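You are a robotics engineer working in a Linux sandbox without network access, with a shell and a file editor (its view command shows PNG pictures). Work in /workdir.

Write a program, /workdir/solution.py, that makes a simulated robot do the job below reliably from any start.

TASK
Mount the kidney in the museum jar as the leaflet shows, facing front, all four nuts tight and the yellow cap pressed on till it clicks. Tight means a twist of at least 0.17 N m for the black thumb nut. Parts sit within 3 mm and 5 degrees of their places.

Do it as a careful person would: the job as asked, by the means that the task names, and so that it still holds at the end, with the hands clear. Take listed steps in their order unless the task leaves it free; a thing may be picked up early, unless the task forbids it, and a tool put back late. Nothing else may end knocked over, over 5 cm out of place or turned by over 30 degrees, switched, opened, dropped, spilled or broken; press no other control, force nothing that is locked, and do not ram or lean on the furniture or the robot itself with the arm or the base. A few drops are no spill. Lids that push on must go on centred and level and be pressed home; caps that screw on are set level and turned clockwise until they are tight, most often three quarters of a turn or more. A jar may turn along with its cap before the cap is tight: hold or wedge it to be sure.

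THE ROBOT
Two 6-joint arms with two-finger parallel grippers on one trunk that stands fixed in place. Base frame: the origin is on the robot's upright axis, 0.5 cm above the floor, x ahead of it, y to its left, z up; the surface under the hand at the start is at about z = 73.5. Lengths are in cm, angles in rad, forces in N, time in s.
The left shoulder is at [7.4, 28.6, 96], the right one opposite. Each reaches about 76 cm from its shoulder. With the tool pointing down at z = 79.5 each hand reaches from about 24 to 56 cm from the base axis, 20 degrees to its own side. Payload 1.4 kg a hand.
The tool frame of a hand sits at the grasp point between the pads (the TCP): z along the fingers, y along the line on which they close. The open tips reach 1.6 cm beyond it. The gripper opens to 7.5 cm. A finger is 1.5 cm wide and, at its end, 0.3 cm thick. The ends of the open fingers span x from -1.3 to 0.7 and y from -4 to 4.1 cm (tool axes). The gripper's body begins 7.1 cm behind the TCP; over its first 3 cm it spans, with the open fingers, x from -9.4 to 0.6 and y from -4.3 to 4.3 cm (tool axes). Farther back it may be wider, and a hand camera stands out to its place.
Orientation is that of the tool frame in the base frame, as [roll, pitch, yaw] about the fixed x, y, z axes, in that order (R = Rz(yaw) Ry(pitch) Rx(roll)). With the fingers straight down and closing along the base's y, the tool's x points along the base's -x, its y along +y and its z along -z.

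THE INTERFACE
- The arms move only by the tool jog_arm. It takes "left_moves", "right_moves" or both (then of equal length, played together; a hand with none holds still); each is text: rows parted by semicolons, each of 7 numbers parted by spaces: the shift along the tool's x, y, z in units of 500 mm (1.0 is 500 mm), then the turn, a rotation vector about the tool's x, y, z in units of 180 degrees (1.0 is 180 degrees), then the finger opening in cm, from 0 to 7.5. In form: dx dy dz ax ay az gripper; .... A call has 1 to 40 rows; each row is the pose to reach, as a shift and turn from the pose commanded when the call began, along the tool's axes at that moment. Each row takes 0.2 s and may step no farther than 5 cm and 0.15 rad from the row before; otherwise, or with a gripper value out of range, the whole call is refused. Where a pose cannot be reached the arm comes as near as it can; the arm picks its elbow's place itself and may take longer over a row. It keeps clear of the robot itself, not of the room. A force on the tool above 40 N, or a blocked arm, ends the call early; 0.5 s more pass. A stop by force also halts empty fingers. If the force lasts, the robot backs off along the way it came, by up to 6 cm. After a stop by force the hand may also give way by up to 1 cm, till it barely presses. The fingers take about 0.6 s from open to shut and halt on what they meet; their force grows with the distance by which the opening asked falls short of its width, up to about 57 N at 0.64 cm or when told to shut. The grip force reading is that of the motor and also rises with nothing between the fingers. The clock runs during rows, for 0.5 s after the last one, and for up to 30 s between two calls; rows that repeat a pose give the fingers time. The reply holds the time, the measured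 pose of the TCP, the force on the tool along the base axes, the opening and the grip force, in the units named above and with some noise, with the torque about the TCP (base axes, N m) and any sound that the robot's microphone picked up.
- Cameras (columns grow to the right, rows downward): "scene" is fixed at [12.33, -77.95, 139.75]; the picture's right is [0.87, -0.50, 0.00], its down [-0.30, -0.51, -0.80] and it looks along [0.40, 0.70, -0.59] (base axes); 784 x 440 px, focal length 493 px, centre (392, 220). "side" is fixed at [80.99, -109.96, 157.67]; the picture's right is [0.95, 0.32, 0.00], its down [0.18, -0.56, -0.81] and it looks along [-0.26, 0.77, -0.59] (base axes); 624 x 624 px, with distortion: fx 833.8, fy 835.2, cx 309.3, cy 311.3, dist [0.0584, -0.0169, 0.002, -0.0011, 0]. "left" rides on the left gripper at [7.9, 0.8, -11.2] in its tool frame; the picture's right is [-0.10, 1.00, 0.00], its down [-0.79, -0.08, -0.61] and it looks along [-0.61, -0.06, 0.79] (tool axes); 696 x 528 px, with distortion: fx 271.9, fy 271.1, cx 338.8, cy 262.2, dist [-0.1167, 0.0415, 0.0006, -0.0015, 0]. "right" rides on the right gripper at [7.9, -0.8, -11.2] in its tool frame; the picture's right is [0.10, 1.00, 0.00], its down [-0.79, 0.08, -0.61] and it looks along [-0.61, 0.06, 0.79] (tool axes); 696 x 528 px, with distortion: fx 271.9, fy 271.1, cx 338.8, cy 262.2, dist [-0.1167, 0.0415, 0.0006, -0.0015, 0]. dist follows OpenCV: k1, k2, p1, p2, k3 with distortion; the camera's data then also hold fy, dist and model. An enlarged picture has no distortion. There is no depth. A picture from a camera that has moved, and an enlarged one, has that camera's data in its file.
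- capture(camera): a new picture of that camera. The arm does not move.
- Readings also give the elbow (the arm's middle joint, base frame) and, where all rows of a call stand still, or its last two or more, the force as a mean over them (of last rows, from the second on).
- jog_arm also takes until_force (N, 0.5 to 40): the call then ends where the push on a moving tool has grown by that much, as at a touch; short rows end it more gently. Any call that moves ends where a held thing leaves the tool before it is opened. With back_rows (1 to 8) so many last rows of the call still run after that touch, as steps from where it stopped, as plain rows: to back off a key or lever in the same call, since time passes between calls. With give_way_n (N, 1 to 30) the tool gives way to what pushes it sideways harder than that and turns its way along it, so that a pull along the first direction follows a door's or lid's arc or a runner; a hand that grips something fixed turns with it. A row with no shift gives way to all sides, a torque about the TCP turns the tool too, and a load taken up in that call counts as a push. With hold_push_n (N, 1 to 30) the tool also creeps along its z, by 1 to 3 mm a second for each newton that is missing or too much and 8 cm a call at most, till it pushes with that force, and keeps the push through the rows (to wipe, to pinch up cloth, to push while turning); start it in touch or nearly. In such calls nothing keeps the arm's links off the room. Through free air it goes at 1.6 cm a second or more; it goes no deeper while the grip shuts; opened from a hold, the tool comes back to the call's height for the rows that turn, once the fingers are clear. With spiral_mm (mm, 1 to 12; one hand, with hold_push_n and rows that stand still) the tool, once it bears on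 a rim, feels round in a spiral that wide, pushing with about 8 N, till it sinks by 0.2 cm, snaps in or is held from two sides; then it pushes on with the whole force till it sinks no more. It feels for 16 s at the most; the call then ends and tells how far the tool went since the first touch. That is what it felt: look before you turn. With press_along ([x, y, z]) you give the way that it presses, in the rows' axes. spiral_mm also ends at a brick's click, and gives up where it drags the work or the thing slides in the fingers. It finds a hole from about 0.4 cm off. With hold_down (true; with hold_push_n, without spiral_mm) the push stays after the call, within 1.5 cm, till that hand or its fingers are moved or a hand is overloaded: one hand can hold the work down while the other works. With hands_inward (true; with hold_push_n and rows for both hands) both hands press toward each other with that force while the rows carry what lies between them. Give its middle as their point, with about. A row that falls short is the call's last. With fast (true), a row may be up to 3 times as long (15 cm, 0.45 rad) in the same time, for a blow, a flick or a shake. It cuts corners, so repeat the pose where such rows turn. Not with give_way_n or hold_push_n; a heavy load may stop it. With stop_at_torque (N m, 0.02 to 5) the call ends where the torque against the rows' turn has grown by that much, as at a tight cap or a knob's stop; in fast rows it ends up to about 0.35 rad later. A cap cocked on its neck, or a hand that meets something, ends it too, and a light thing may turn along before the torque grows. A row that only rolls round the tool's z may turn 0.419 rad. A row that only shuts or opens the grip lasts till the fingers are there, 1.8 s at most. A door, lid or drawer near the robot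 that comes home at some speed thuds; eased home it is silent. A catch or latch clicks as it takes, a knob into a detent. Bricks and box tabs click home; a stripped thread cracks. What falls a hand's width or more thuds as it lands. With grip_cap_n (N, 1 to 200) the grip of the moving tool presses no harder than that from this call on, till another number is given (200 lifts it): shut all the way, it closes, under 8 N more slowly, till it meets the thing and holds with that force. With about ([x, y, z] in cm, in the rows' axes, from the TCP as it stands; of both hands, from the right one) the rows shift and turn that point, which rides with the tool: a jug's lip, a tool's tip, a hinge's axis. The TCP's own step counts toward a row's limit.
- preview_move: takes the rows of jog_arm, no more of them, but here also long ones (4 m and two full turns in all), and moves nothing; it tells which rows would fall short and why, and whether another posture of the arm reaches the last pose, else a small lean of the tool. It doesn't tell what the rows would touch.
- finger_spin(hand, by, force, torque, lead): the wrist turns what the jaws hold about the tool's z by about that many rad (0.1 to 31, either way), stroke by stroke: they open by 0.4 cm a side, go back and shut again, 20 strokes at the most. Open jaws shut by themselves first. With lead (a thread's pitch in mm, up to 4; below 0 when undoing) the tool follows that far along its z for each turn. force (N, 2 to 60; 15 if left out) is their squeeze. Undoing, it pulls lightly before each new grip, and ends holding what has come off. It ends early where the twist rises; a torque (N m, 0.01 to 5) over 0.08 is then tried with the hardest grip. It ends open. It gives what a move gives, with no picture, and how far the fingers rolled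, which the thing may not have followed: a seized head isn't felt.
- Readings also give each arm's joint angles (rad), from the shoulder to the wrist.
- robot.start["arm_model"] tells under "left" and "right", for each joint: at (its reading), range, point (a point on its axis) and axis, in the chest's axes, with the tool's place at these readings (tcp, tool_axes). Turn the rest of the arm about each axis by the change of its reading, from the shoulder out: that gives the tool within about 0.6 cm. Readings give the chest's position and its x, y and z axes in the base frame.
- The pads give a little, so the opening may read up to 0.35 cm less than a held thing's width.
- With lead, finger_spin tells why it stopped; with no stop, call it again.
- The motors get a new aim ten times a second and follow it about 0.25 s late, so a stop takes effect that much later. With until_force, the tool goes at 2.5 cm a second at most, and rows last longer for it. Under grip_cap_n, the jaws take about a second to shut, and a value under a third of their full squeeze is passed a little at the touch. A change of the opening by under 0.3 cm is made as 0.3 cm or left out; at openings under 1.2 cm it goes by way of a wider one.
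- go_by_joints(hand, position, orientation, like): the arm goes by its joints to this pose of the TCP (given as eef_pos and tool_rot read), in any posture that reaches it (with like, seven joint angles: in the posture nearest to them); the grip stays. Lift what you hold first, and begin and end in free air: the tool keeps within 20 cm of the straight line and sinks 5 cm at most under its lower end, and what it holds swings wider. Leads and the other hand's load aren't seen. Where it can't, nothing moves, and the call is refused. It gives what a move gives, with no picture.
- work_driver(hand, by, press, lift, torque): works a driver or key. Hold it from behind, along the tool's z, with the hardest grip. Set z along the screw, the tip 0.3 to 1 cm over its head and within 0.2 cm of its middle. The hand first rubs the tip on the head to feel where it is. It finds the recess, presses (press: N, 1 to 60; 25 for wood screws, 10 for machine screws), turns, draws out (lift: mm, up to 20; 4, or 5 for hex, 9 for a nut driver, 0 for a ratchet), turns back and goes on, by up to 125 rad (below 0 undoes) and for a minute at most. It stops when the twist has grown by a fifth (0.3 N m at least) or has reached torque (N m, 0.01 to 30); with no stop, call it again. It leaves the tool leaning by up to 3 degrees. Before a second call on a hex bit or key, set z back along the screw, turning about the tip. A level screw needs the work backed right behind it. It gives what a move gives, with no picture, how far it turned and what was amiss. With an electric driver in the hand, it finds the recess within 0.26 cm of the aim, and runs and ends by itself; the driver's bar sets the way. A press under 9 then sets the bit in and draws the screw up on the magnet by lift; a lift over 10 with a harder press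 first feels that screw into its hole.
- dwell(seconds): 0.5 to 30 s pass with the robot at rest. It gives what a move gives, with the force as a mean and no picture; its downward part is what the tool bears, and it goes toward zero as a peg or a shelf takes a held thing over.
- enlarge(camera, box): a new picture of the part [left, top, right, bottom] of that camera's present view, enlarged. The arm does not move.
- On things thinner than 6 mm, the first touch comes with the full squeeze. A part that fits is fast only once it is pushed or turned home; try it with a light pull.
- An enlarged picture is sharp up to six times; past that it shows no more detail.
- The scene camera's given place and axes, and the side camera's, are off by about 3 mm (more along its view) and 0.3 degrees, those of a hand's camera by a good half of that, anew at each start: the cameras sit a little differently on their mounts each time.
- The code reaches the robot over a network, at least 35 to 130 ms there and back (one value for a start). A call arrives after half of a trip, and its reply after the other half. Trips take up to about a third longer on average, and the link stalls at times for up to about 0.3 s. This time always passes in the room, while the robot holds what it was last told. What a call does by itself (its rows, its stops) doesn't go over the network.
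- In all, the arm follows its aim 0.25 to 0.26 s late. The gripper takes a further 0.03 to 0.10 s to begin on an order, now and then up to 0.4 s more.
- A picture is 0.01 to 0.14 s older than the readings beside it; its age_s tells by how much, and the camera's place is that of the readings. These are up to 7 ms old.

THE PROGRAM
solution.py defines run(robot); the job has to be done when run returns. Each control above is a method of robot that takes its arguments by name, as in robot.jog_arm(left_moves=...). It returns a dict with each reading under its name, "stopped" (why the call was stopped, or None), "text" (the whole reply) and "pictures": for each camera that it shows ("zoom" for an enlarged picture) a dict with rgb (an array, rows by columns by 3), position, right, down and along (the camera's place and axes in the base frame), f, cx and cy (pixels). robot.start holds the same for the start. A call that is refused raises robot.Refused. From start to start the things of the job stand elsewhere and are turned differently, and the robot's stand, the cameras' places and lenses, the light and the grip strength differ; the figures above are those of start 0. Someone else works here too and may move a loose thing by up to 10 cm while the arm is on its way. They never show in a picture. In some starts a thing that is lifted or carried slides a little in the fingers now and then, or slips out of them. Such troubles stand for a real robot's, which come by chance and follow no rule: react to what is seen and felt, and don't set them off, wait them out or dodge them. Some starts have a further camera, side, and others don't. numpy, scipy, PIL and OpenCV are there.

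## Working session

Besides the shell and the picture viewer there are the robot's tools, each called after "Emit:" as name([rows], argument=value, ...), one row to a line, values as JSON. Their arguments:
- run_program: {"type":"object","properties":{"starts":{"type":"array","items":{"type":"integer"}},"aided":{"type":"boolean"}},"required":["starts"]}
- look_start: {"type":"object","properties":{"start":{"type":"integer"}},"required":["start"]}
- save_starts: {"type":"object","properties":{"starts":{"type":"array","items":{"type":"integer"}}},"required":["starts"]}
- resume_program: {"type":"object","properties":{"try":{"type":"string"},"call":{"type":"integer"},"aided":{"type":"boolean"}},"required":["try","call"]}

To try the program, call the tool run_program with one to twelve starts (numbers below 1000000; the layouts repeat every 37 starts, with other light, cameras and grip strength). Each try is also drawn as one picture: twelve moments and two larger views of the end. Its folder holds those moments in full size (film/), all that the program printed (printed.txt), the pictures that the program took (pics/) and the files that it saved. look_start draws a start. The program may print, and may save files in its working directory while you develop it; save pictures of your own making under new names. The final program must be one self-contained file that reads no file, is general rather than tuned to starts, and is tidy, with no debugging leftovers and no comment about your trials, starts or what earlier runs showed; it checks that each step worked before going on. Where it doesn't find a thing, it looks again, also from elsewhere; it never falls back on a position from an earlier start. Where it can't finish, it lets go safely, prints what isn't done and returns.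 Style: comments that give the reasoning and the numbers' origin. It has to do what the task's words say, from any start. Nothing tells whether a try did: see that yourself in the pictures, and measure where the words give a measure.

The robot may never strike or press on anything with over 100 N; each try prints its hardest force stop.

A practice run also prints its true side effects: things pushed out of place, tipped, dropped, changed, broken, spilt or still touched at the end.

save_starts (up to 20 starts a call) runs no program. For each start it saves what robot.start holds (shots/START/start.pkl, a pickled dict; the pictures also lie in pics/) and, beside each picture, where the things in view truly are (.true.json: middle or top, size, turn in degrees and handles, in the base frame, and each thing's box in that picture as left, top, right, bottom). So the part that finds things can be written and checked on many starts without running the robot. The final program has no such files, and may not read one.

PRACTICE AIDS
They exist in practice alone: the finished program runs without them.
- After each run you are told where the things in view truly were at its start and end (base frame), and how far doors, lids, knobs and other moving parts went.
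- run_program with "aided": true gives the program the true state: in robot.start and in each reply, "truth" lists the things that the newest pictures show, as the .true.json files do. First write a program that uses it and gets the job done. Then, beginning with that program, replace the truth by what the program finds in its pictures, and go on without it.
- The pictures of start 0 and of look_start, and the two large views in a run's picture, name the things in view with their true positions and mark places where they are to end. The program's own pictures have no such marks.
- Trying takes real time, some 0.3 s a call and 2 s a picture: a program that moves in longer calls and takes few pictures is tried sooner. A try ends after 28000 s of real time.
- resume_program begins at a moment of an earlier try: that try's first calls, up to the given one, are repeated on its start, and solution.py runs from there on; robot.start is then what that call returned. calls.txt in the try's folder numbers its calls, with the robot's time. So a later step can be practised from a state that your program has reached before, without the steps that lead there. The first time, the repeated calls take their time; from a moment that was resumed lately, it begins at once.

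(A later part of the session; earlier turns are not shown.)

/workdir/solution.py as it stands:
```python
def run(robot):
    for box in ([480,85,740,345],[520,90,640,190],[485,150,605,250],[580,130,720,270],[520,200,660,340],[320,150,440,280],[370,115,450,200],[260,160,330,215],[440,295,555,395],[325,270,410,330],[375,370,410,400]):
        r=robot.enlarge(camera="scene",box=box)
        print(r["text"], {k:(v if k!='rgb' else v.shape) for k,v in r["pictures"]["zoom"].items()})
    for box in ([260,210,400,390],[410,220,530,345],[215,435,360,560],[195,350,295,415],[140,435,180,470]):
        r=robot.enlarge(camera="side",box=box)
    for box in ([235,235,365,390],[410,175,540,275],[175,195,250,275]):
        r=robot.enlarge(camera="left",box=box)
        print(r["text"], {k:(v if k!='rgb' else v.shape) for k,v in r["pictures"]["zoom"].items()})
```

View /workdir/v/a.png

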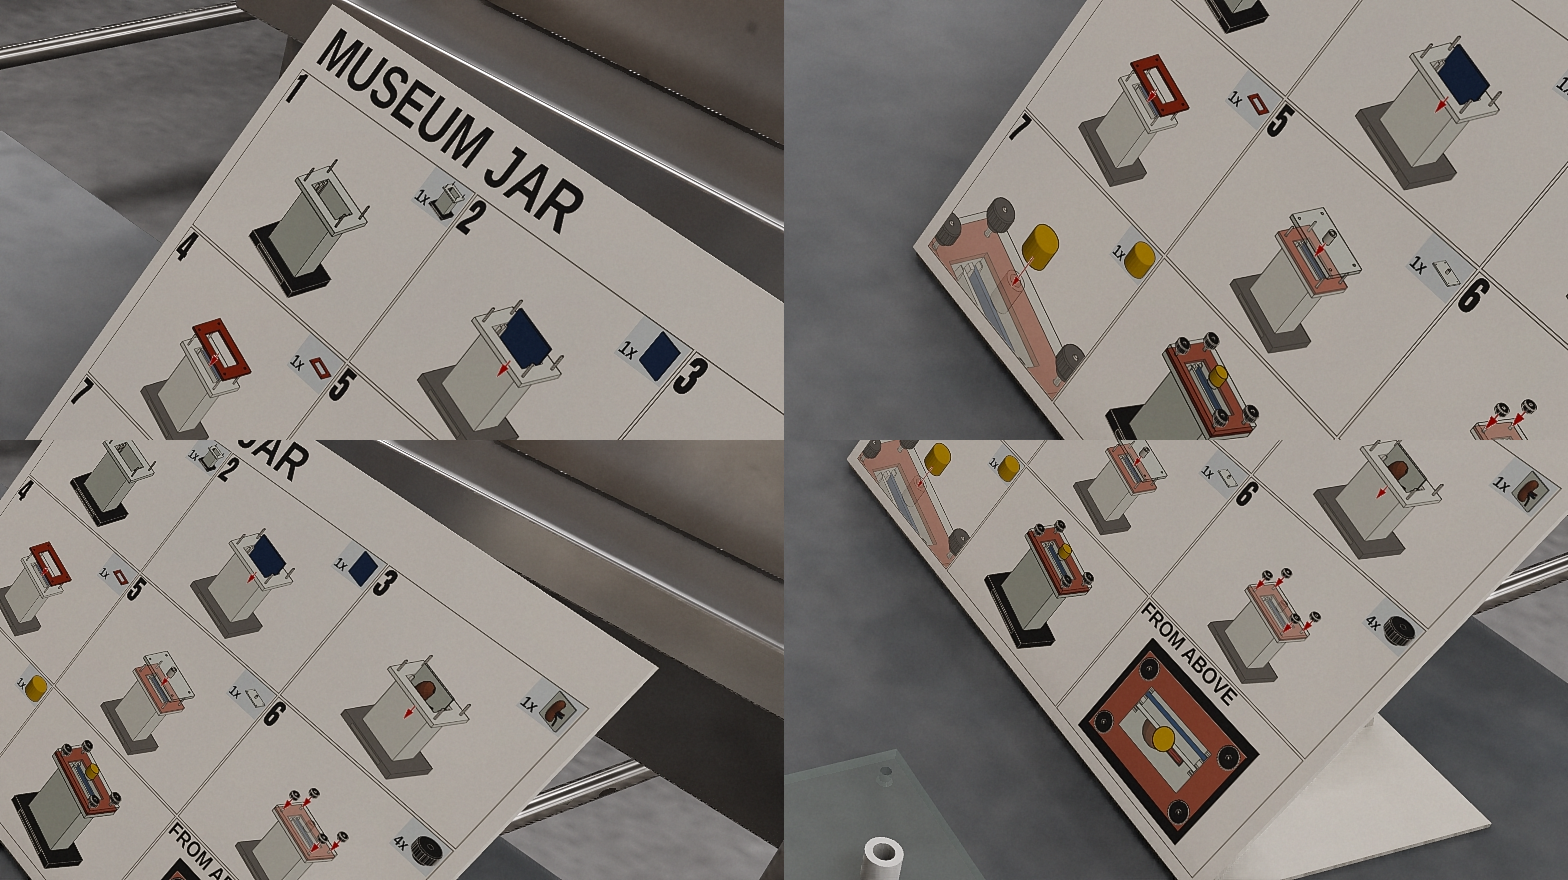

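View /workdir/v/b.png

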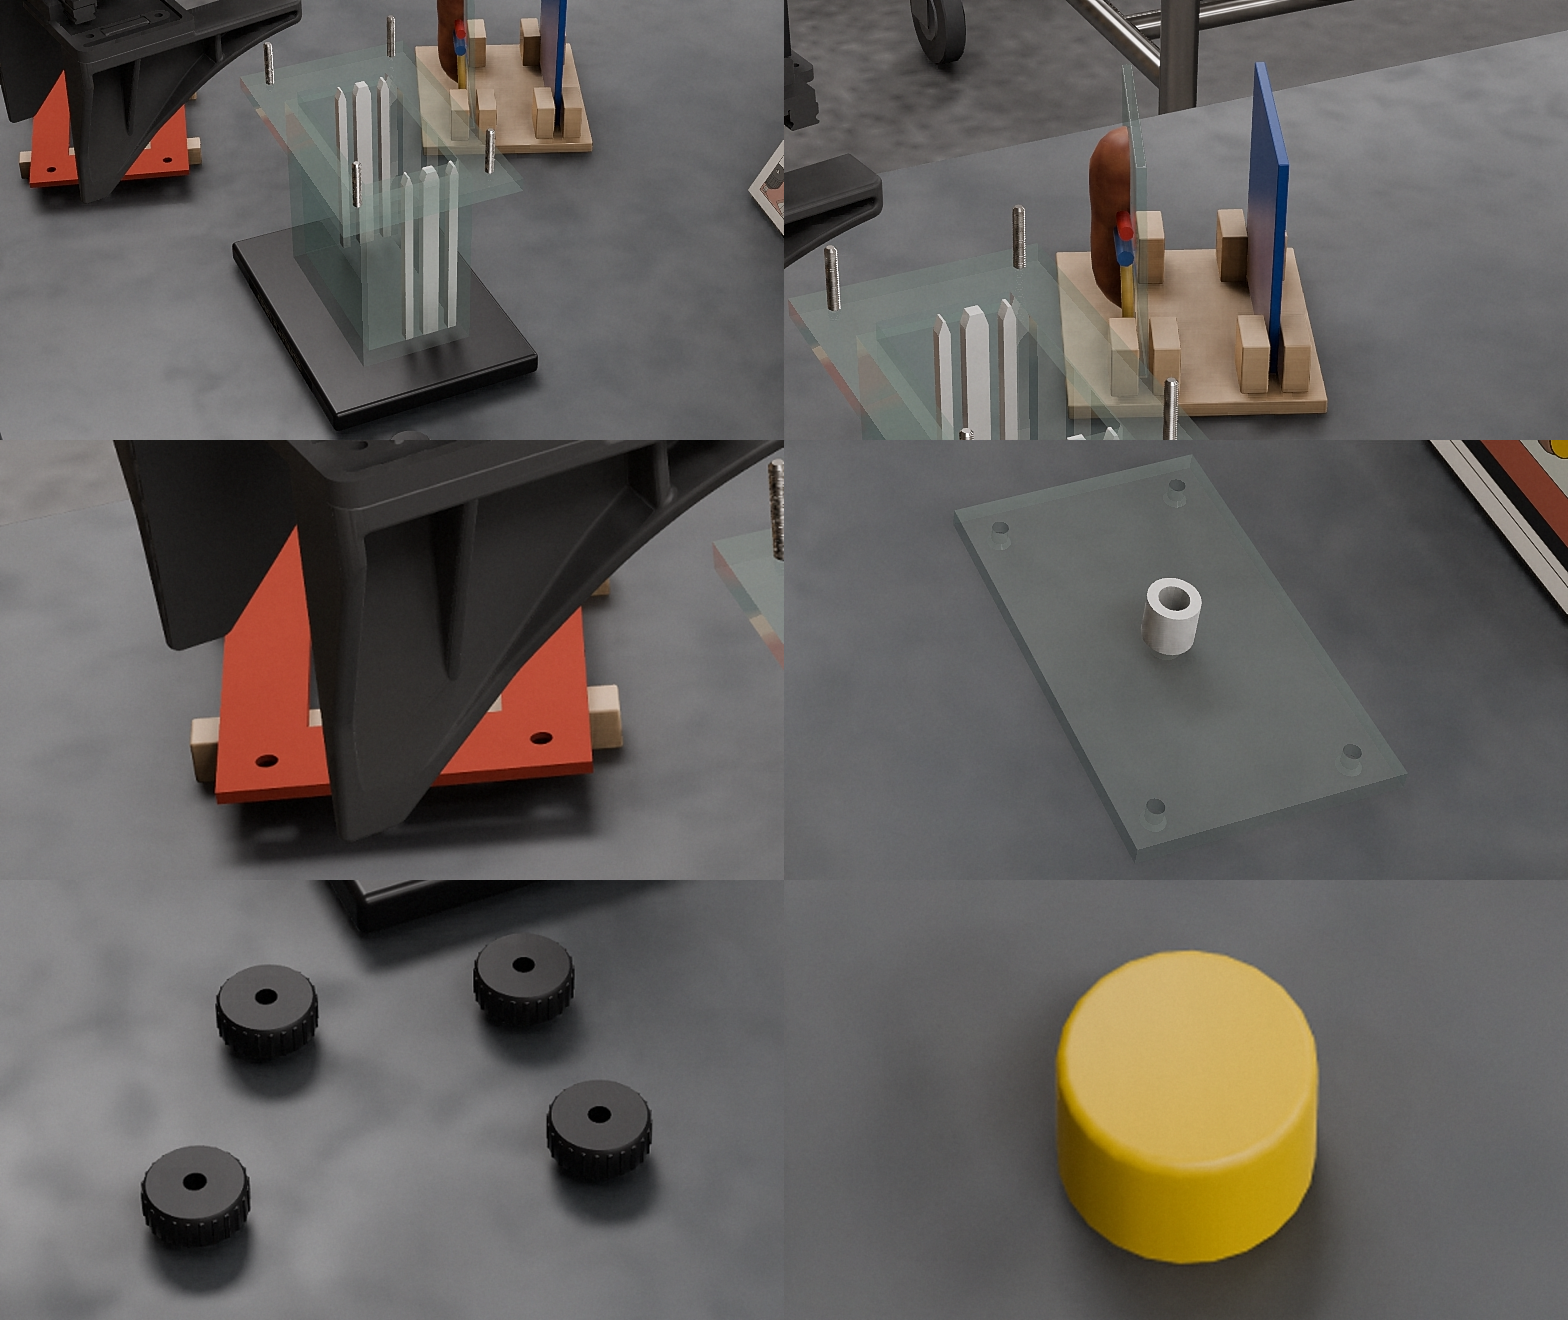

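View /workdir/v/c.png

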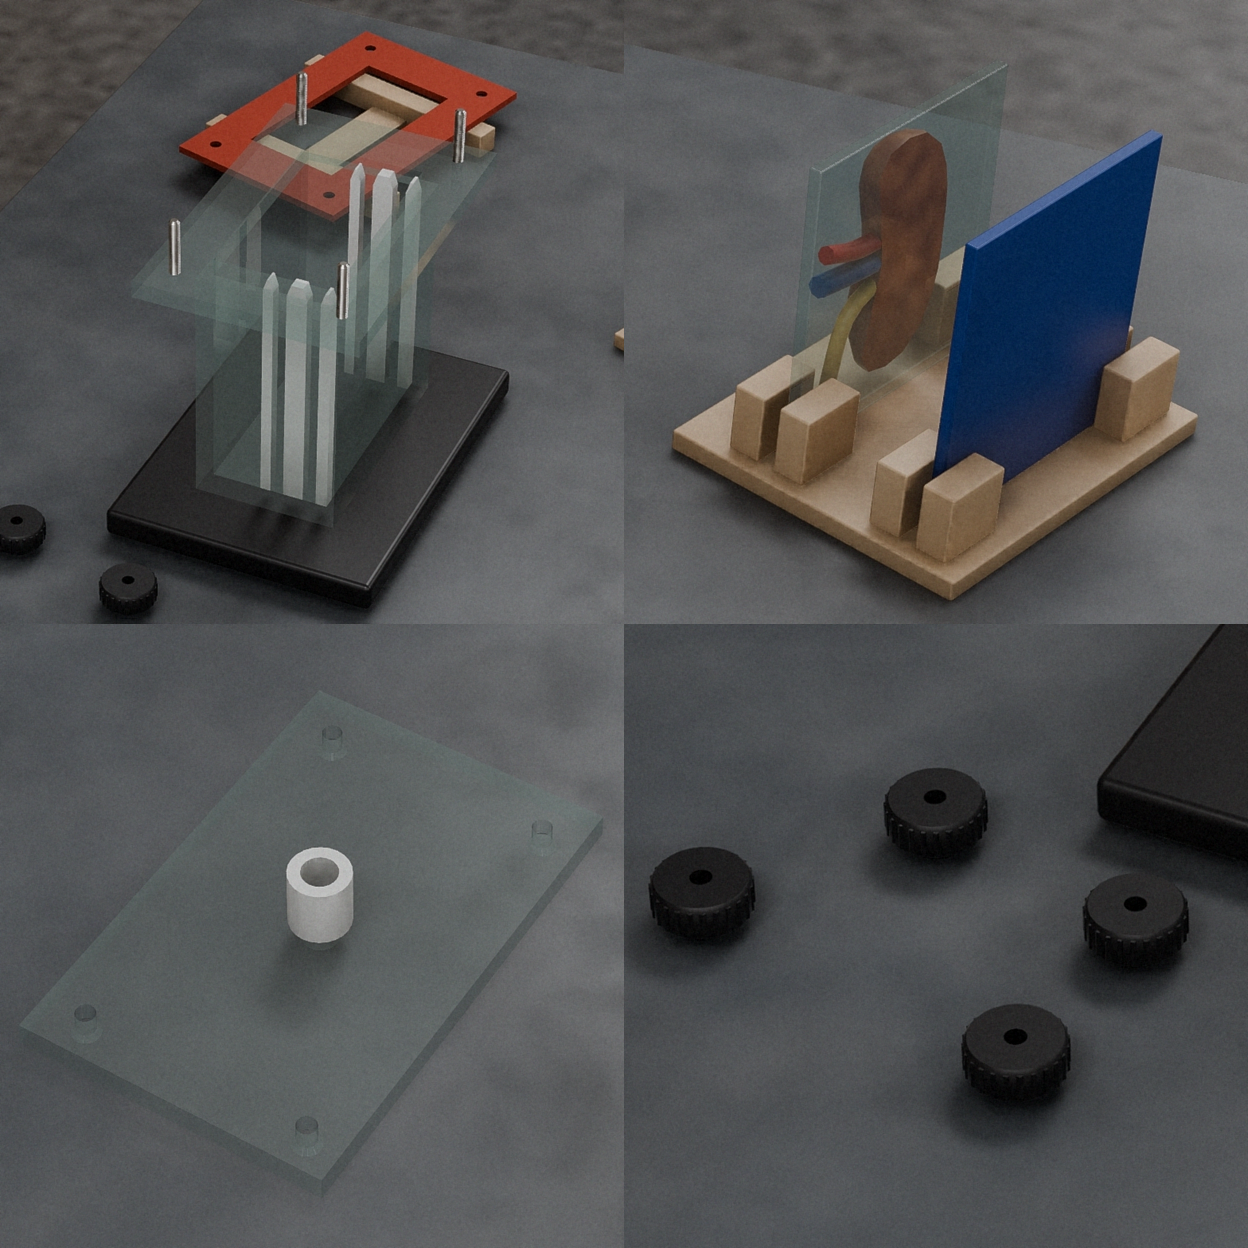

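View /workdir/v/d.png

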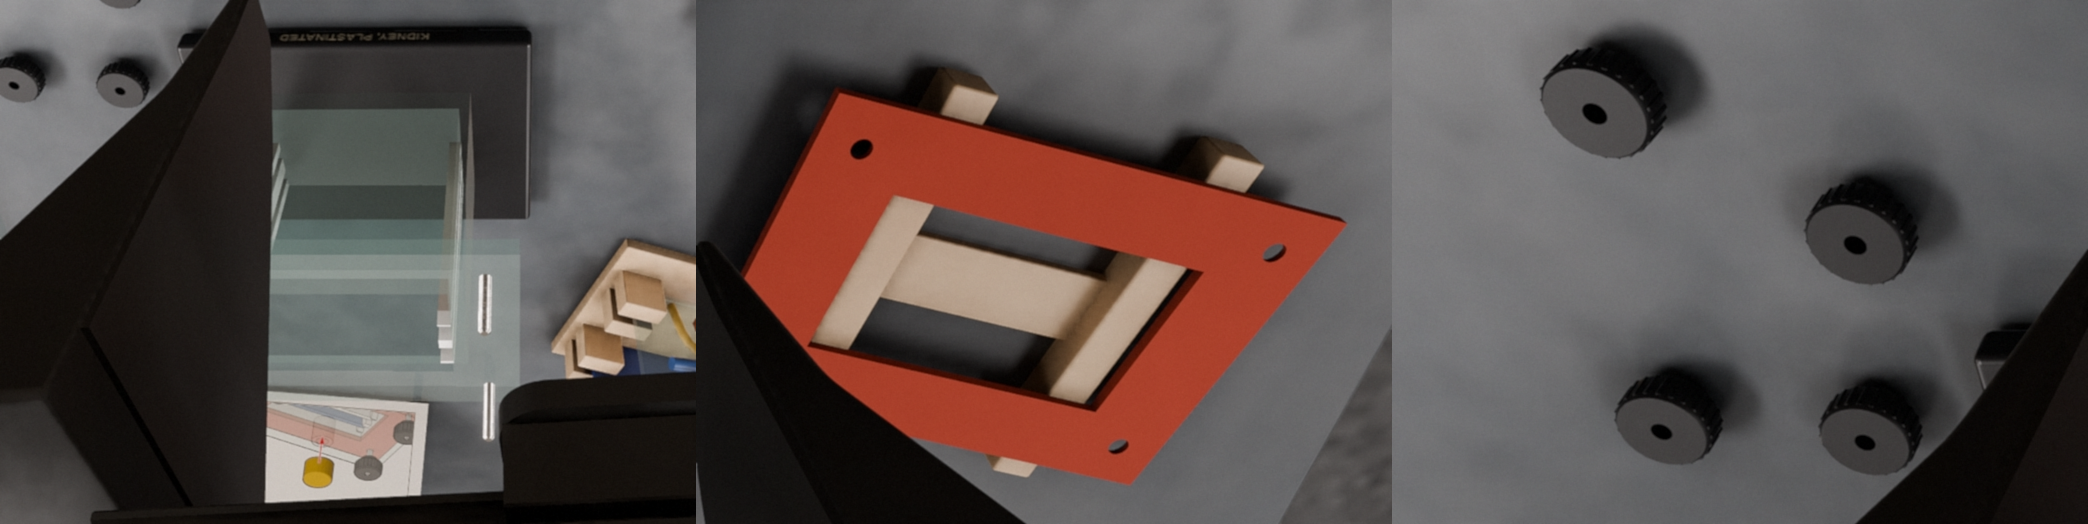

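View /workdir/runs/003_start0/film.png

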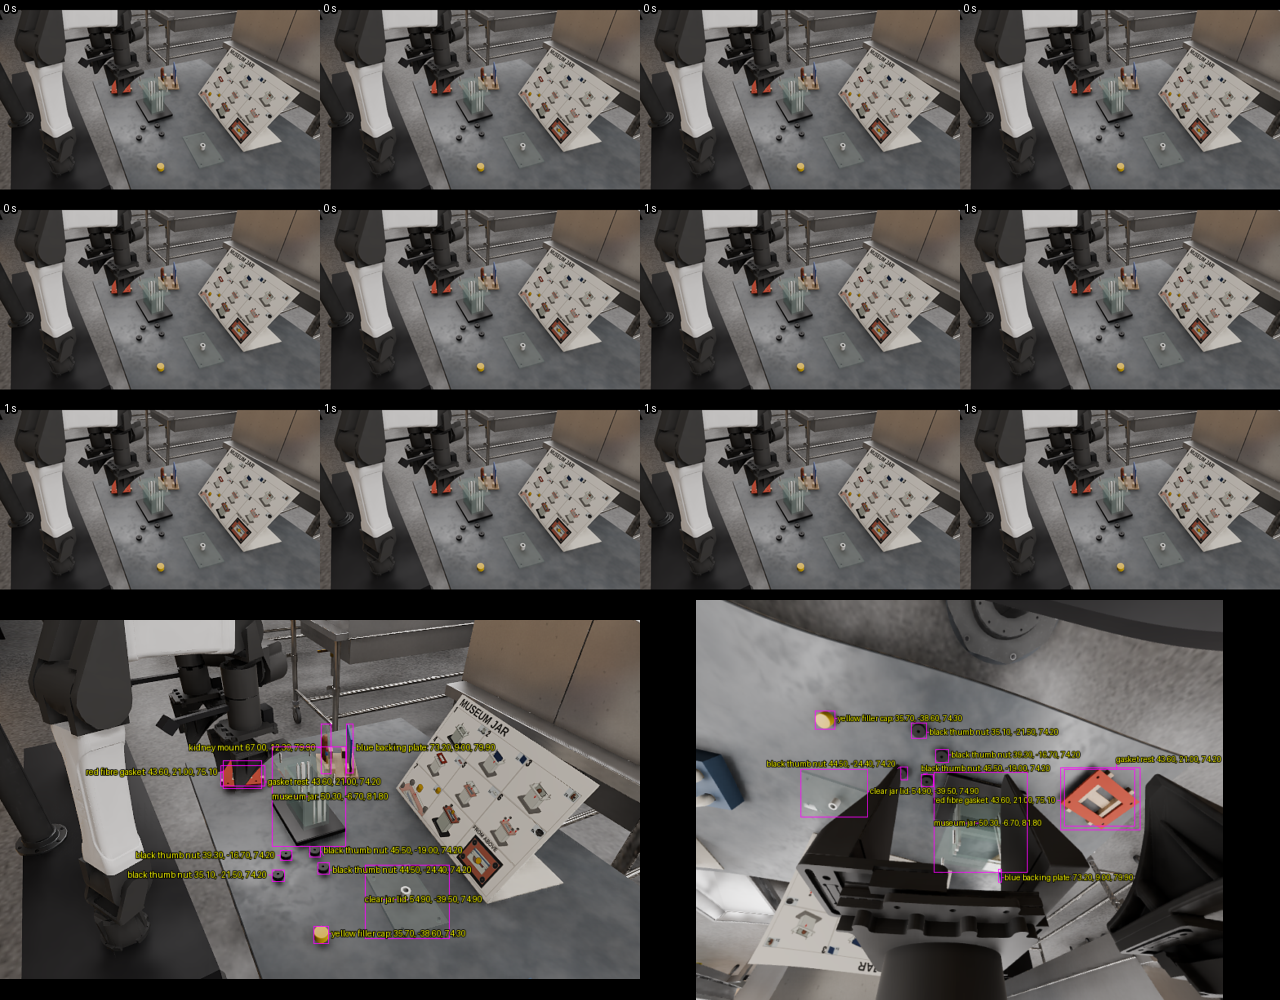

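```bash
cd /workdir; cat shots/1/pics/000_scene.true.json | python -m json.tool --compact; echo; cat shots/0/pics/000_left.true.json; echo; python - <<'E'
import pickle,numpy as np
from scipy.spatial.transform import Rotation as R
np.set_printoptions(precision=3,suppress=True,linewidth=200)
for s in range(37):
    d=pickle.load(open(f'shots/{s}/start.pkl','rb'))
    o=[]
    for h in ('left','right'):
        Rt=R.from_euler('xyz',d[h+'_tool_rot']).as_matrix(); p=np.array(d[h+'_eef_pos']); c=d['pictures'][h]
        o+= [Rt.T@(c['position']-p), Rt.T@c['along'], c['cx'],c['cy'],c['dist'][:2]]
    sd=d['pictures']['side']
    print(s,*o,sd['position'],sd['f'],sd['rgb'].shape,d['chest position'])
E
```

```text
{"time_s":0.0,"things":[{"name":"blue backing plate","centre":[60.4,19.0,80.7],"size":[10.2,0.5,11.2],"yaw":-66.0,"tilt":0,"foot_top_z":[75.1,86.3],"box":[215,258,252,319]},{"name":"kidney mount","centre":[53.9,16.1,80.7],"size":[10.2,2.3,11.2],"yaw":-66.0,"tilt":2,"foot_top_z":[75.1,86.4],"box":[244,266,277,327]},{"name":"red fibre gasket","centre":[38.1,20.3,75.9],"size":[16.4,10.6,0.4],"yaw":-87.0,"tilt":0,"foot_top_z":[75.7,76.1],"box":[257,329,349,426]},{"name":"clear jar lid","centre":[65.1,-30.7,75.8],"size":[16.4,10.6,2.8],"yaw":169.0,"tilt":0,"foot_top_z":[74.4,77.2],"box":[350,139,417,187]},{"name":"black thumb nut","centre":[34.9,-16.2,75.0],"size":[2.5,2.5,1.4],"yaw":149.0,"tilt":0,"foot_top_z":[74.3,75.7],"box":[430,262,441,274]},{"name":"black thumb nut","centre":[40.0,-24.8,75.0],"size":[2.5,2.5,1.4],"yaw":-8.0,"tilt":0,"foot_top_z":[74.3,75.7],"box":[437,227,448,237]},{"name":"black thumb nut","centre":[47.5,-26.7,75.0],"size":[2.5,2.5,1.4],"yaw":-2.0,"tilt":0,"foot_top_z":[74.3,75.7],"box":[418,205,429,215]},{"name":"black thumb nut","centre":[43.7,-30.6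,75.0],"size":[2.5,2.5,1.4],"yaw":-1.0,"tilt":0,"foot_top_z":[74.3,75.7],"box":[440,204,451,214]},{"name":"yellow filler cap","centre":[51.1,-34.7,75.1],"size":[2.7,2.7,1.6],"yaw":16.0,"tilt":0,"foot_top_z":[74.3,75.9],"box":[428,178,439,190]},{"name":"gasket rest","centre":[38.1,20.3,75.0],"size":[10.0,12.4,1.4],"yaw":-87.0,"tilt":0,"foot_top_z":[74.3,75.7],"box":[267,338,333,417]},{"name":"museum jar","centre":[53.6,-7.4,82.7],"size":[18.0,13.0,16.7],"yaw":-79.0,"tilt":0,"foot_top_z":[74.3,91.0],"box":[304,176,359,286]},{"name":"plate holder","centre":[57.1,17.5,76.0],"size":[14.0,12.0,3.4],"yaw":-66.0,"tilt":0,"foot_top_z":[74.3,77.7],"box":[218,271,297,346]}]}

{"time_s": 0.0, "things": [{"name": "blue backing plate", "centre": [73.2, 9.0, 79.9], "size": [10.2, 0.5, 11.2], "yaw": -118.0, "tilt": 0, "foot_top_z": [74.3, 85.5], "box": [373, 339, 398, 349]}, {"name": "kidney mount", "centre": [67.0, 12.3, 79.9], "size": [10.2, 2.3, 11.2], "yaw": -118.0, "tilt": 2, "foot_top_z": [74.2, 85.5], "box": [385, 324, 422, 348]}, {"name": "red fibre gasket", "centre": [43.6, 21.0, 75.1], "size": [16.4, 10.6, 0.4], "yaw": -111.0, "tilt": 0, "foot_top_z": [74.9, 75.3], "box": [418, 187, 534, 268]}, {"name": "clear jar lid", "centre": [54.9, -39.5, 74.9], "size": [16.4, 10.6, 2.8], "yaw": 77.0, "tilt": 0, "foot_top_z": [73.5, 76.3], "box": [112, 279, 198, 321]}, {"name": "black thumb nut", "centre": [39.3, -16.7, 74.2], "size": [2.5, 2.5, 1.4], "yaw": 158.0, "tilt": 0, "foot_top_z": [73.5, 74.9], "box": [221, 222, 239, 238]}, {"name": "black thumb nut", "centre": [35.1, -21.5, 74.2], "size": [2.5, 2.5, 1.4], "yaw": 26.0, "tilt": 0, "foot_top_z": [73.5, 74.9], "box": [182, 201, 201, 219]}, {"name": "black thumb nut", "centre": [45.5, -19.0, 74.2], "size": [2.5, 2.5, 1.4], "yaw": -27.0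, "tilt": 0, "foot_top_z": [73.5, 74.9], "box": [223, 253, 239, 267]}, {"name": "black thumb nut", "centre": [44.5, -24.4, 74.2], "size": [2.5, 2.5, 1.4], "yaw": 146.0, "tilt": 0, "foot_top_z": [73.5, 74.9], "box": [193, 252, 209, 266]}, {"name": "yellow filler cap", "centre": [35.7, -38.6, 74.3], "size": [2.7, 2.7, 1.6], "yaw": -18.0, "tilt": 0, "foot_top_z": [73.5, 75.1], "box": [92, 217, 115, 235]}, {"name": "museum jar", "centre": [50.3, -6.7, 81.8], "size": [18.0, 13.0, 16.7], "yaw": -96.0, "tilt": 0, "foot_top_z": [73.5, 90.2], "box": [247, 244, 355, 368]}, {"name": "gasket rest", "centre": [43.6, 21.0, 74.2], "size": [10.0, 12.4, 1.4], "yaw": -111.0, "tilt": 0, "foot_top_z": [73.5, 74.9], "box": [433, 184, 519, 267]}]}
0 [  7.811   0.88  -11.349] [-0.609 -0.059  0.791] 338.8 262.2 [-0.117  0.042] [  7.851  -0.781 -11.325] [-0.61   0.061  0.79 ] 338.8 262.2 [-0.117  0.042] [  80.99 -109.96  157.67] 833.8 (624, 624, 3) [-0.0, -0.01, 96.02]
1 [  7.811   0.848 -11.35 ] [-0.609 -0.06   0.791] 338.8 262.2 [-0.117  0.042] [  7.832  -0.793 -11.266] [-0.61  0.06  0.79] 338.8 262.2 [-0.117  0.042] [ 23.88 -61.49 174.65] 500.2 (624, 624, 3) [-0.0, -0.01, 96.01]
2 [  7.809   0.877 -11.346] [-0.609 -0.061  0.791] 338.8 262.2 [-0.117  0.042] [  7.813  -0.774 -11.324] [-0.608  0.06   0.792] 338.8 262.2 [-0.117  0.042] [  3.13 -44.29 164.92] 504.5 (624, 624, 3) [0.0, -0.0, 96.0]
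3 [  7.86    0.862 -11.346] [-0.61  -0.058  0.791] 338.8 262.2 [-0.117  0.042] [  7.802  -0.768 -11.302] [-0.608  0.062  0.791] 338.8 262.2 [-0.117  0.042] [ -12.05 -133.96  179.11] 833.8 (624, 624, 3) [-0.0, 0.0, 96.01]
4 [  7.819   0.89  -11.345] [-0.609 -0.059  0.791] 338.8 262.2 [-0.117  0.042] [  7.843  -0.776 -11.327] [-0.609  0.059  0.791] 338.8 262.2 [-0.117  0.042] [117.5   12.84 159.62] 633.3 (624, 624, 3) [-0.01, -0.02, 96.01]
5 [  7.814   0.867 -11.363] [-0.608 -0.061  0.791] 338.8 262.2 [-0.117  0.042] [  7.831  -0.768 -11.315] [-0.609  0.059  0.791] 338.8 262.2 [-0.117  0.042] [  60.55 -107.25  227.58] 833.8 (624, 624, 3) [0.01, 0.01, 96.01]
6 [  7.794   0.872 -11.335] [-0.608 -0.059  0.791] 338.8 262.2 [-0.117  0.042] [  7.833  -0.786 -11.287] [-0.609  0.06   0.791] 338.8 262.2 [-0.117  0.042] [-45.82  51.62 174.74] 833.8 (624, 624, 3) [0.0, -0.02, 96.0]
7 [  7.829   0.858 -11.351] [-0.609 -0.06   0.791] 338.8 262.2 [-0.117  0.042] [  7.801  -0.765 -11.309] [-0.609  0.059  0.791] 338.8 262.2 [-0.117  0.042] [  -6.   -129.48  189.06] 833.8 (624, 624, 3) [-0.01, -0.01, 96.0]
8 [  7.814   0.855 -11.352] [-0.608 -0.059  0.791] 338.8 262.2 [-0.117  0.042] [  7.798  -0.792 -11.286] [-0.609  0.059  0.791] 338.8 262.2 [-0.117  0.042] [ 26.93 -56.26 176.37] 612.0 (624, 624, 3) [-0.0, 0.01, 95.98]
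9 [  7.799   0.86  -11.333] [-0.609 -0.061  0.791] 338.8 262.2 [-0.117  0.042] [  7.821  -0.76  -11.307] [-0.609  0.06   0.791] 338.8 262.2 [-0.117  0.042] [ 19.2  -66.85 194.51] 702.0 (624, 624, 3) [-0.01, 0.0, 95.99]
10 [  7.79    0.872 -11.34 ] [-0.61  -0.059  0.79 ] 338.8 262.2 [-0.117  0.042] [  7.841  -0.811 -11.305] [-0.611  0.062  0.789] 338.8 262.2 [-0.117  0.042] [-21.6   65.07 189.33] 833.8 (624, 624, 3) [0.0, -0.01, 96.0]
11 [  7.847   0.928 -11.349] [-0.61 -0.06  0.79] 338.8 262.2 [-0.117  0.042] [  7.792  -0.787 -11.291] [-0.61  0.06  0.79] 338.8 262.2 [-0.117  0.042] [-21.77  50.79 187.08] 833.8 (624, 624, 3) [0.0, 0.01, 96.02]
12 [  7.822   0.864 -11.361] [-0.61  -0.06   0.791] 338.8 262.2 [-0.117  0.042] [  7.821  -0.787 -11.324] [-0.609  0.06   0.791] 338.8 262.2 [-0.117  0.042] [ 10.33 -52.84 169.19] 527.6 (624, 624, 3) [0.01, -0.0, 96.0]
13 [  7.821   0.851 -11.354] [-0.609 -0.06   0.791] 338.8 262.2 [-0.117  0.042] [  7.802  -0.774 -11.318] [-0.61  0.06  0.79] 338.8 262.2 [-0.117  0.042] [ 97.61 -43.36 169.92] 560.6 (624, 624, 3) [0.01, -0.01, 96.01]
14 [  7.82    0.881 -11.349] [-0.611 -0.058  0.79 ] 338.8 262.2 [-0.117  0.042] [  7.839  -0.777 -11.309] [-0.61   0.061  0.79 ] 338.8 262.2 [-0.117  0.042] [ 14.67  43.09 176.38] 686.9 (624, 624, 3) [0.02, -0.01, 96.01]
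15 [  7.842   0.868 -11.373] [-0.609 -0.059  0.791] 338.8 262.2 [-0.117  0.042] [  7.817  -0.76  -11.292] [-0.609  0.06   0.791] 338.8 262.2 [-0.117  0.042] [  5.47 -49.28 177.23] 548.7 (624, 624, 3) [-0.0, 0.01, 95.98]
16 [  7.801   0.825 -11.349] [-0.61  -0.059  0.79 ] 338.8 262.2 [-0.117  0.042] [  7.828  -0.774 -11.325] [-0.609  0.059  0.791] 338.8 262.2 [-0.117  0.042] [ 98.22 -37.27 172.63] 639.0 (624, 624, 3) [-0.0, 0.0, 96.0]
17 [  7.792   0.86  -11.318] [-0.609 -0.06   0.791] 338.8 262.2 [-0.117  0.042] [  7.834  -0.792 -11.301] [-0.608  0.059  0.792] 338.8 262.2 [-0.117  0.042] [ -5.94  69.21 141.04] 584.5 (624, 624, 3) [0.01, 0.0, 95.99]
18 [  7.783   0.866 -11.331] [-0.609 -0.059  0.791] 338.8 262.2 [-0.117  0.042] [  7.84   -0.776 -11.306] [-0.609  0.06   0.791] 338.8 262.2 [-0.117  0.042] [ 49.45 -69.29 172.03] 607.7 (624, 624, 3) [0.01, -0.01, 96.0]
19 [  7.811   0.892 -11.328] [-0.61 -0.06  0.79] 338.8 262.2 [-0.117  0.042] [  7.799  -0.784 -11.303] [-0.609  0.059  0.791] 338.8 262.2 [-0.117  0.042] [-10.7   46.48 160.73] 590.4 (624, 624, 3) [-0.01, -0.02, 96.0]
20 [  7.841   0.853 -11.312] [-0.61  -0.059  0.79 ] 338.8 262.2 [-0.117  0.042] [  7.812  -0.784 -11.286] [-0.61   0.058  0.79 ] 338.8 262.2 [-0.117  0.042] [  1.34 -95.54 167.34] 725.6 (624, 624, 3) [-0.0, -0.0, 95.98]
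21 [  7.842   0.885 -11.342] [-0.609 -0.058  0.791] 338.8 262.2 [-0.117  0.042] [  7.796  -0.82  -11.32 ] [-0.608  0.061  0.792] 338.8 262.2 [-0.117  0.042] [  10.94 -134.81  190.79] 833.8 (624, 624, 3) [0.0, -0.01, 95.99]
22 [  7.807   0.853 -11.357] [-0.609 -0.062  0.791] 338.8 262.2 [-0.117  0.042] [  7.813  -0.743 -11.349] [-0.61   0.057  0.791] 338.8 262.2 [-0.117  0.042] [ -27.8  -117.06  191.82] 833.8 (624, 624, 3) [0.0, 0.01, 96.01]
23 [  7.837   0.892 -11.354] [-0.609 -0.059  0.791] 338.8 262.2 [-0.117  0.042] [  7.818  -0.761 -11.334] [-0.609  0.06   0.791] 338.8 262.2 [-0.117  0.042] [ 13.57 -83.85 142.18] 500.7 (624, 624, 3) [0.0, -0.01, 95.99]
24 [  7.806   0.871 -11.349] [-0.61  -0.061  0.79 ] 338.8 262.2 [-0.117  0.042] [  7.784  -0.811 -11.315] [-0.609  0.06   0.791] 338.8 262.2 [-0.117  0.042] [ 19.    45.07 174.33] 670.5 (624, 624, 3) [-0.0, -0.01, 95.99]
25 [  7.822   0.878 -11.313] [-0.609 -0.06   0.791] 338.8 262.2 [-0.117  0.042] [  7.816  -0.799 -11.316] [-0.609  0.06   0.791] 338.8 262.2 [-0.117  0.042] [-57.53 -86.89 193.16] 833.8 (624, 624, 3) [0.0, 0.01, 96.0]
26 [  7.822   0.881 -11.369] [-0.61  -0.059  0.79 ] 338.8 262.2 [-0.117  0.042] [  7.784  -0.795 -11.291] [-0.611  0.062  0.789] 338.8 262.2 [-0.117  0.042] [  -2.76 -114.61  199.45] 833.8 (624, 624, 3) [0.0, 0.01, 95.99]
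27 [  7.822   0.879 -11.357] [-0.611 -0.058  0.79 ] 338.8 262.2 [-0.117  0.042] [  7.824  -0.781 -11.32 ] [-0.61  0.06  0.79] 338.8 262.2 [-0.117  0.042] [ 61.77 -73.87 158.18] 626.3 (624, 624, 3) [-0.01, -0.0, 95.99]
28 [  7.827   0.901 -11.363] [-0.61 -0.06  0.79] 338.8 262.2 [-0.117  0.042] [  7.834  -0.762 -11.292] [-0.611  0.059  0.789] 338.8 262.2 [-0.117  0.042] [102.8    2.49 172.48] 565.1 (624, 624, 3) [0.0, 0.0, 96.0]
29 [  7.824   0.867 -11.35 ] [-0.609 -0.059  0.791] 338.8 262.2 [-0.117  0.042] [  7.836  -0.782 -11.297] [-0.609  0.06   0.791] 338.8 262.2 [-0.117  0.042] [ -5.09 135.06 173.27] 833.8 (624, 624, 3) [-0.01, 0.02, 96.01]
30 [  7.841   0.858 -11.357] [-0.609 -0.059  0.791] 338.8 262.2 [-0.117  0.042] [  7.817  -0.771 -11.316] [-0.609  0.061  0.791] 338.8 262.2 [-0.117  0.042] [ 38.66  65.01 169.79] 773.6 (624, 624, 3) [-0.02, -0.01, 96.0]
31 [  7.811   0.866 -11.38 ] [-0.61  -0.062  0.79 ] 338.8 262.2 [-0.117  0.042] [  7.805  -0.745 -11.32 ] [-0.611  0.057  0.79 ] 338.8 262.2 [-0.117  0.042] [ 89.25 -78.16 149.87] 661.1 (624, 624, 3) [-0.0, -0.01, 95.99]
32 [  7.804   0.842 -11.337] [-0.611 -0.057  0.789] 338.8 262.2 [-0.117  0.042] [  7.833  -0.79  -11.345] [-0.61   0.062  0.79 ] 338.8 262.2 [-0.117  0.042] [-53.38  47.92 223.89] 833.8 (624, 624, 3) [-0.01, -0.01, 96.0]
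33 [  7.809   0.88  -11.36 ] [-0.61  -0.059  0.79 ] 338.8 262.2 [-0.117  0.042] [  7.829  -0.799 -11.315] [-0.609  0.06   0.79 ] 338.8 262.2 [-0.117  0.042] [ 86.03 -60.46 161.4 ] 585.0 (624, 624, 3) [0.0, -0.01, 96.02]
34 [  7.844   0.845 -11.378] [-0.61  -0.061  0.79 ] 338.8 262.2 [-0.117  0.042] [  7.836  -0.776 -11.317] [-0.611  0.057  0.79 ] 338.8 262.2 [-0.117  0.042] [ 45.59 -63.27 163.4 ] 538.6 (624, 624, 3) [0.0, 0.01, 95.99]
35 [  7.793   0.88  -11.355] [-0.607 -0.061  0.792] 338.8 262.2 [-0.117  0.042] [  7.83   -0.751 -11.328] [-0.608  0.059  0.792] 338.8 262.2 [-0.117  0.042] [-21.04 120.37 193.68] 833.8 (624, 624, 3) [-0.02, 0.01, 96.01]
36 [  7.805   0.874 -11.349] [-0.609 -0.061  0.791] 338.8 262.2 [-0.117  0.042] [  7.854  -0.783 -11.328] [-0.609  0.059  0.791] 338.8 262.2 [-0.117  0.042] [ 10.37 -85.69 188.31] 754.0 (624, 624, 3) [-0.01, 0.01, 96.01]
```

```bash
cd /workdir; mkdir -p src; cat > src/kin0.py <<'E'
import time, pickle
import numpy as np
import cv2
from scipy.spatial.transform import Rotation as Rot

def rotv(v): return Rot.from_rotvec(np.asarray(v,float)).as_matrix()
def logr(R): return Rot.from_matrix(R).as_rotvec()
def Rz(a): return rotv([0,0,a])
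def Ry(a): return rotv([0,a,0])
def Rx(a): return rotv([a,0,0])
def pose(R=np.eye(3),p=(0,0,0)):
    T=np.eye(4); T[:3,:3]=R; T[:3,3]=p; return T
def inv(T): return pose(T[:3,:3].T,-T[:3,:3].T@T[:3,3])
DOWN=np.diag([-1.,1,-1])
J=[0,1,3,4,5,6]
class Kin:
    def __init__(s,start,h):
        m=start['arm_model'][h]
        s.at=np.array(m['at'])[J]; s.rng=np.array(m['range'])[J]
        c=np.array([0,0,96.])
        s.pt=np.array(m['point'])[J]+c; s.ax=np.array(m['axis'])[J]; s.ax/=np.linalg.norm(s.ax,axis=1)[:,None]
        U,_,V=np.linalg.svd(np.array(m['tool_axes']).T)
        s.T0=pose(U@V,np.array(m['tcp'])+c)
    def fk(s,q,full=False):
        T=np.eye(4); P=[];A=[]
        for i in range(6):
            P.append(T[:3,:3]@s.pt[i]+T[:3,3]); A.append(T[:3,:3]@s.ax[i])
            R=rotv(s.ax[i]*(q[i]-s.at[i])); T=T@pose(R,s.pt[i]-R@s.pt[i])
        T=T@s.T0
        return (T,np.array(P),np.array(A)) if full else T
    def jac(s,q):
        T,P,A=s.fk(q,True)
        return T,np.vstack([np.cross(A,T[:3,3]-P).T,A.T])
class Bot:
    def __init__(s,robot):
        s.r=robot; s.last=robot.start
        s.cmd={h:s.read(h) for h in('left','right')}
        s.g={h:s.last[h+'_width'] for h in('left','right')}
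        s.log=[]
    def read(s,h): return pose(Rot.from_euler('xyz',s.last[h+'_tool_rot']).as_matrix(),s.last[h+'_eef_pos'])
    def rows(s,h,Ts,g,step=3.0,astep=0.12,hold=0):
        out=[];C=s.cmd[h];A=C
        for B in Ts:
            w=logr(A[:3,:3].T@B[:3,:3]); d=B[:3,3]-A[:3,3]
            n=max(1,int(np.ceil(max(np.linalg.norm(d)/step,np.linalg.norm(w)/astep))))
            for k in range(1,n+1): out.append(pose(A[:3,:3]@rotv(w*k/n),A[:3,3]+d*k/n))
            A=B
        return out+[out[-1]]*hold
    def text(s,h,rows,g):
        C=inv(s.cmd[h]); o=[]
        for T in rows:
            D=C@T; o.append(' '.join('%.6f'%x for x in [*(D[:3,3]/50),*(logr(D[:3,:3])/np.pi),min(7.5,max(0,g))]))
        return '; '.join(o)
    def move(s,h,Ts,g=None,step=3.0,astep=0.12,hold=0,**kw):
        if isinstance(Ts,np.ndarray): Ts=[Ts]
        if g is not None: s.g[h]=g
        rows=s.rows(h,Ts,s.g[h],step,astep,hold)
        for i in range(0,len(rows),40):
            c=rows[i:i+40]
            s.last=s.r.jog_arm(**{h+'_moves':s.text(h,c,s.g[h])},**kw)
            s.cmd[h]=c[-1]
            if s.last['stopped']:
                print('STOP',s.last['stopped']); s.cmd[h]=s.read(h); break
        return s.last
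    def show(s,h,tag=''):
        M=s.read(h);C=s.cmd[h]
        print(tag,'cmd',C[:3,3].round(2),'err',(M[:3,3]-C[:3,3]).round(2),np.degrees(logr(M[:3,:3]@C[:3,:3].T)).round(2),'F',s.last[h+'_force'],s.last[h+'_ft_torque'],'q',s.last[h+'_joint angles'],'w',s.last[h+'_width'],s.last[h+'_grasp_force'])
def tool(p,az=0,tilt=0,roll=0):
    return pose(Rz(np.radians(az))@Ry(-np.radians(tilt))@DOWN@Rz(np.radians(roll)),p)
E
cat > src/e1.py <<'E'
def run(robot):
    b=Bot(robot); h='right'
    print([x for x in dir(robot) if not x.startswith('_')])
    t=time.time()
    r=b.move(h,tool([33,-10,100],30,0))
    print(time.time()-t, r['text'], list(r.keys()), list(r['pictures'].keys()))
    r=robot.preview_move(right_moves=b.text(h,[tool([40,-10,100],30,0),tool([70,-10,100],30,0)],7.5))
    print(r)
    for i in range(3):
        b.move(h,b.cmd[h]); b.show(h,'still')
    for ax in range(3):
        for d in [0.1]*6+[-0.1]*10+[0.1]*4:
            T=b.cmd[h].copy(); T[ax,3]+=d
            b.move(h,T); b.show(h,'ax%d'%ax)
    print(time.time()-t)
    b.move(h,tool([38,-6,92],10,35),g=0); b.show(h)
    b.move(h,tool([43,-6,82],10,35),g=0); b.show(h)
    robot.capture(camera='right')
    for i in range(14):
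        T=b.cmd[h].copy(); T[0,3]+=0.5
        b.move(h,T,hold=1); b.show(h,'push')
        if abs(b.last['right_force'][0])>22: break
    r=robot.capture(camera='scene'); print(r.get('truth'))
    b.move(h,tool([38,-6,84],10,35),g=0); b.show(h)
    b.move(h,tool([30,-20,100],10,0),g=0); b.show(h)
    h='left'
    b.move(h,tool([45,22,100],-20,20),g=0); b.show(h)
    b.move(h,tool([59,14,85],-25,30),g=0); b.show(h)
    robot.capture(camera='left')
    b.move(h,tool([60.5,10.5,77.5],-25,35),g=0); b.show(h)
    robot.capture(camera='left')
    for i in range(10):
        T=b.cmd[h].copy(); T[:2,3]+=[0.44,-0.23]
        b.move(h,T,hold=1); b.show(h,'push')
        if abs(b.last['left_force'][0])>22: break
    print(b.last['text'])
    robot.capture(camera='left')
    r=robot.capture(camera='side'); print(r.get('truth'))
    b.move(h,tool([55,14,85],-25,30),g=0); b.show(h)
E
cat src/kin0.py src/e1.py > solution.py
```

```text
(no output)
```

Emit:
run_program(starts=[0], aided=true)

```text
start 0: the program ran to its end; ended at 86 s after 103 calls; force stops 0; side effects: none; picture: runs/004_start0/film.png
truly, at the start (base frame, cm): blue backing plate middle [73.2, 9.0, 79.9], turned -118.0 degrees; kidney mount middle [67.0, 12.3, 79.9], turned -118.0 degrees; red fibre gasket middle [43.6, 21.0, 75.1], turned -111.0 degrees; clear jar lid middle [54.9, -39.5, 74.9], turned 77.0 degrees; black thumb nut middle [39.3, -16.7, 74.2], turned 158.0 degrees; black thumb nut middle [35.1, -21.5, 74.2], turned 26.0 degrees; black thumb nut middle [45.5, -19.0, 74.2], turned -27.0 degrees; black thumb nut middle [44.5, -24.4, 74.2], turned 146.0 degrees; yellow filler cap middle [35.7, -38.6, 74.3], turned -18.0 degrees; museum jar middle [50.3, -6.7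, 81.8], turned -96.0 degrees; gasket rest middle [43.6, 21.0, 74.2], turned -111.0 degrees
truly, at the end (base frame, cm): blue backing plate middle [74.0, 8.8, 79.9], turned -115.0 degrees; kidney mount middle [67.6, 11.7, 79.9], turned -115.0 degrees; red fibre gasket middle [43.6, 21.0, 75.1], turned -111.0 degrees; clear jar lid middle [54.9, -39.5, 74.9], turned 77.0 degrees; black thumb nut middle [39.3, -16.7, 74.2], turned 158.0 degrees; black thumb nut middle [35.1, -21.5, 74.2], turned 26.0 degrees; black thumb nut middle [45.5, -19.0, 74.2], turned -27.0 degrees; black thumb nut middle [44.5, -24.4, 74.2], turned 146.0 degrees; yellow filler cap middle [35.7, -38.6, 74.3], turned -18.0 degrees; gasket rest middle [43.6, 21.0, 74.2], turned -111.0 degrees; plate holder middle [70.7, 10.3, 75.2], turned -115.0 degrees; museum jar middle [50.3, -6.7, 81.8], turned -96.0 degrees
344, 1.311, 0.0, 0.592, 0.628, 1.51, -0.08]
left_elbow: [31.91, 20.7, 102.82]
right_eef_pos: [31.92, -17.21, 99.45]
right_tool_rot: [-3.114, -0.116, -2.733]
right_force: [-1.6, -1.0, -0.5]
right_ft_torque: [-0.02, -0.08, 0.01]
right_width: 0.0
right_grasp_force: 38.3
right_joint angles: [0.463, 0.344, 0.0, 1.389, 1.525, 1.593, 0.054]
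right_elbow: [15.8, -25.11, 120.9]
left joints allow a turn about the tool's z of: [1.92, -2.094]
chest position: [-0.0, -0.01, 96.02]
chest axes: [[1.0, 0.0, 0.0001], [0.0, 1.0, 0.0], [-0.0001, 0.0, 1.0]]
[{'name': 'blue backing plate', 'centre': [74.0, 8.8, 79.9], 'size': [10.2, 0.5, 11.2], 'yaw': -115.0, 'tilt': 0, 'foot_top_z': [74.3, 85.5]}, {'name': 'kidney mount', 'centre': [67.9, 11.5, 79.9], 'size': [10.2, 2.3, 11.2], 'yaw': -115.0, 'tilt': 3, 'foot_top_z': [74.3, 85.6]}, {'name': 'red fibre gasket', 'centre': [43.6, 21.0, 75.1], 'size': [16.4, 10.6, 0.4], 'yaw': -111.0, 'tilt': 0, 'foot_top_z': [74.9, 75.3]}, {'name': 'clear jar lid', 'centre': [54.9, -39.5, 74.9], 'size': [16.4, 10.6, 2.8], 'yaw': 77.0, 'tilt': 0, 'foot_top_z': [73.5, 76.3]}, {'name': 'black thumb nut', 'centre': [39.3, -16.7, 74.2], 'size': [2.5, 2.5, 1.4], 'yaw': 158.0, 'tilt': 0, 'foot_top_z': [73.5, 74.9]}, {'name': 'black thumb nut', 'centre': [35.1, -21.5, 74.2], 'size': [2.5, 2.5, 1.4], 'yaw': 26.0, 'tilt': 0, 'foot_top_z': [73.5, 74.9]}, {'name': 'black thumb nut', 'centre': [45.5, -19.0, 74.2], 'size': [2.5, 2.5, 1.4], 'yaw': -27.0, 'tilt': 0, 'foot_top_z': [73.5, 74.9]}, {'name': 'black thumb nut', 'centre': [44.5, -24.4, 74.2], 'size': [2.5, 2.5, 1.4], 'yaw': 146.0, 'tilt': 0, 'foot_top_z': [73.5, 74.9]}, {'name': 'yellow filler cap', 'centre': [35.7, -38.6, 74.3], 'size': [2.7, 2.7, 1.6], 'yaw': -18.0, 'tilt': 0, 'foot_top_z': [73.5, 75.1]}, {'name': 'plate holder', 'centre': [70.7, 10.3, 75.2], 'size': [14.0, 12.0, 3.4], 'yaw': -115.0, 'tilt': 0, 'foot_top_z': [73.5, 76.9]}, {'name': 'museum jar', 'centre': [50.3, -6.7, 81.8], 'size': [18.0, 13.0, 16.7], 'yaw': -96.0, 'tilt': 0, 'foot_top_z': [73.5, 90.2]}, {'name': 'gasket rest', 'centre': [43.6, 21.0, 74.2], 'size': [10.0, 12.4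, 1.4], 'yaw': -111.0, 'tilt': 0, 'foot_top_z': [73.5, 74.9]}, {'name': 'leaflet', 'centre': [82.7, -30.7, 86.8], 'size': [42.0, 19.3, 26.5], 'yaw': -103.0, 'tilt': 0, 'foot_top_z': [73.5, 100.0]}]
 cmd [55. 14. 85.] err [ 0.06 -0.02 -0.29] [-0.01 -0.21  0.15] F [1.0, 0.0, -0.6] [-0.06, -0.04, -0.01] q [0.305, 0.724, 0.0, 1.412, 0.482, 1.508, -0.112] w 0.0 43.6
```

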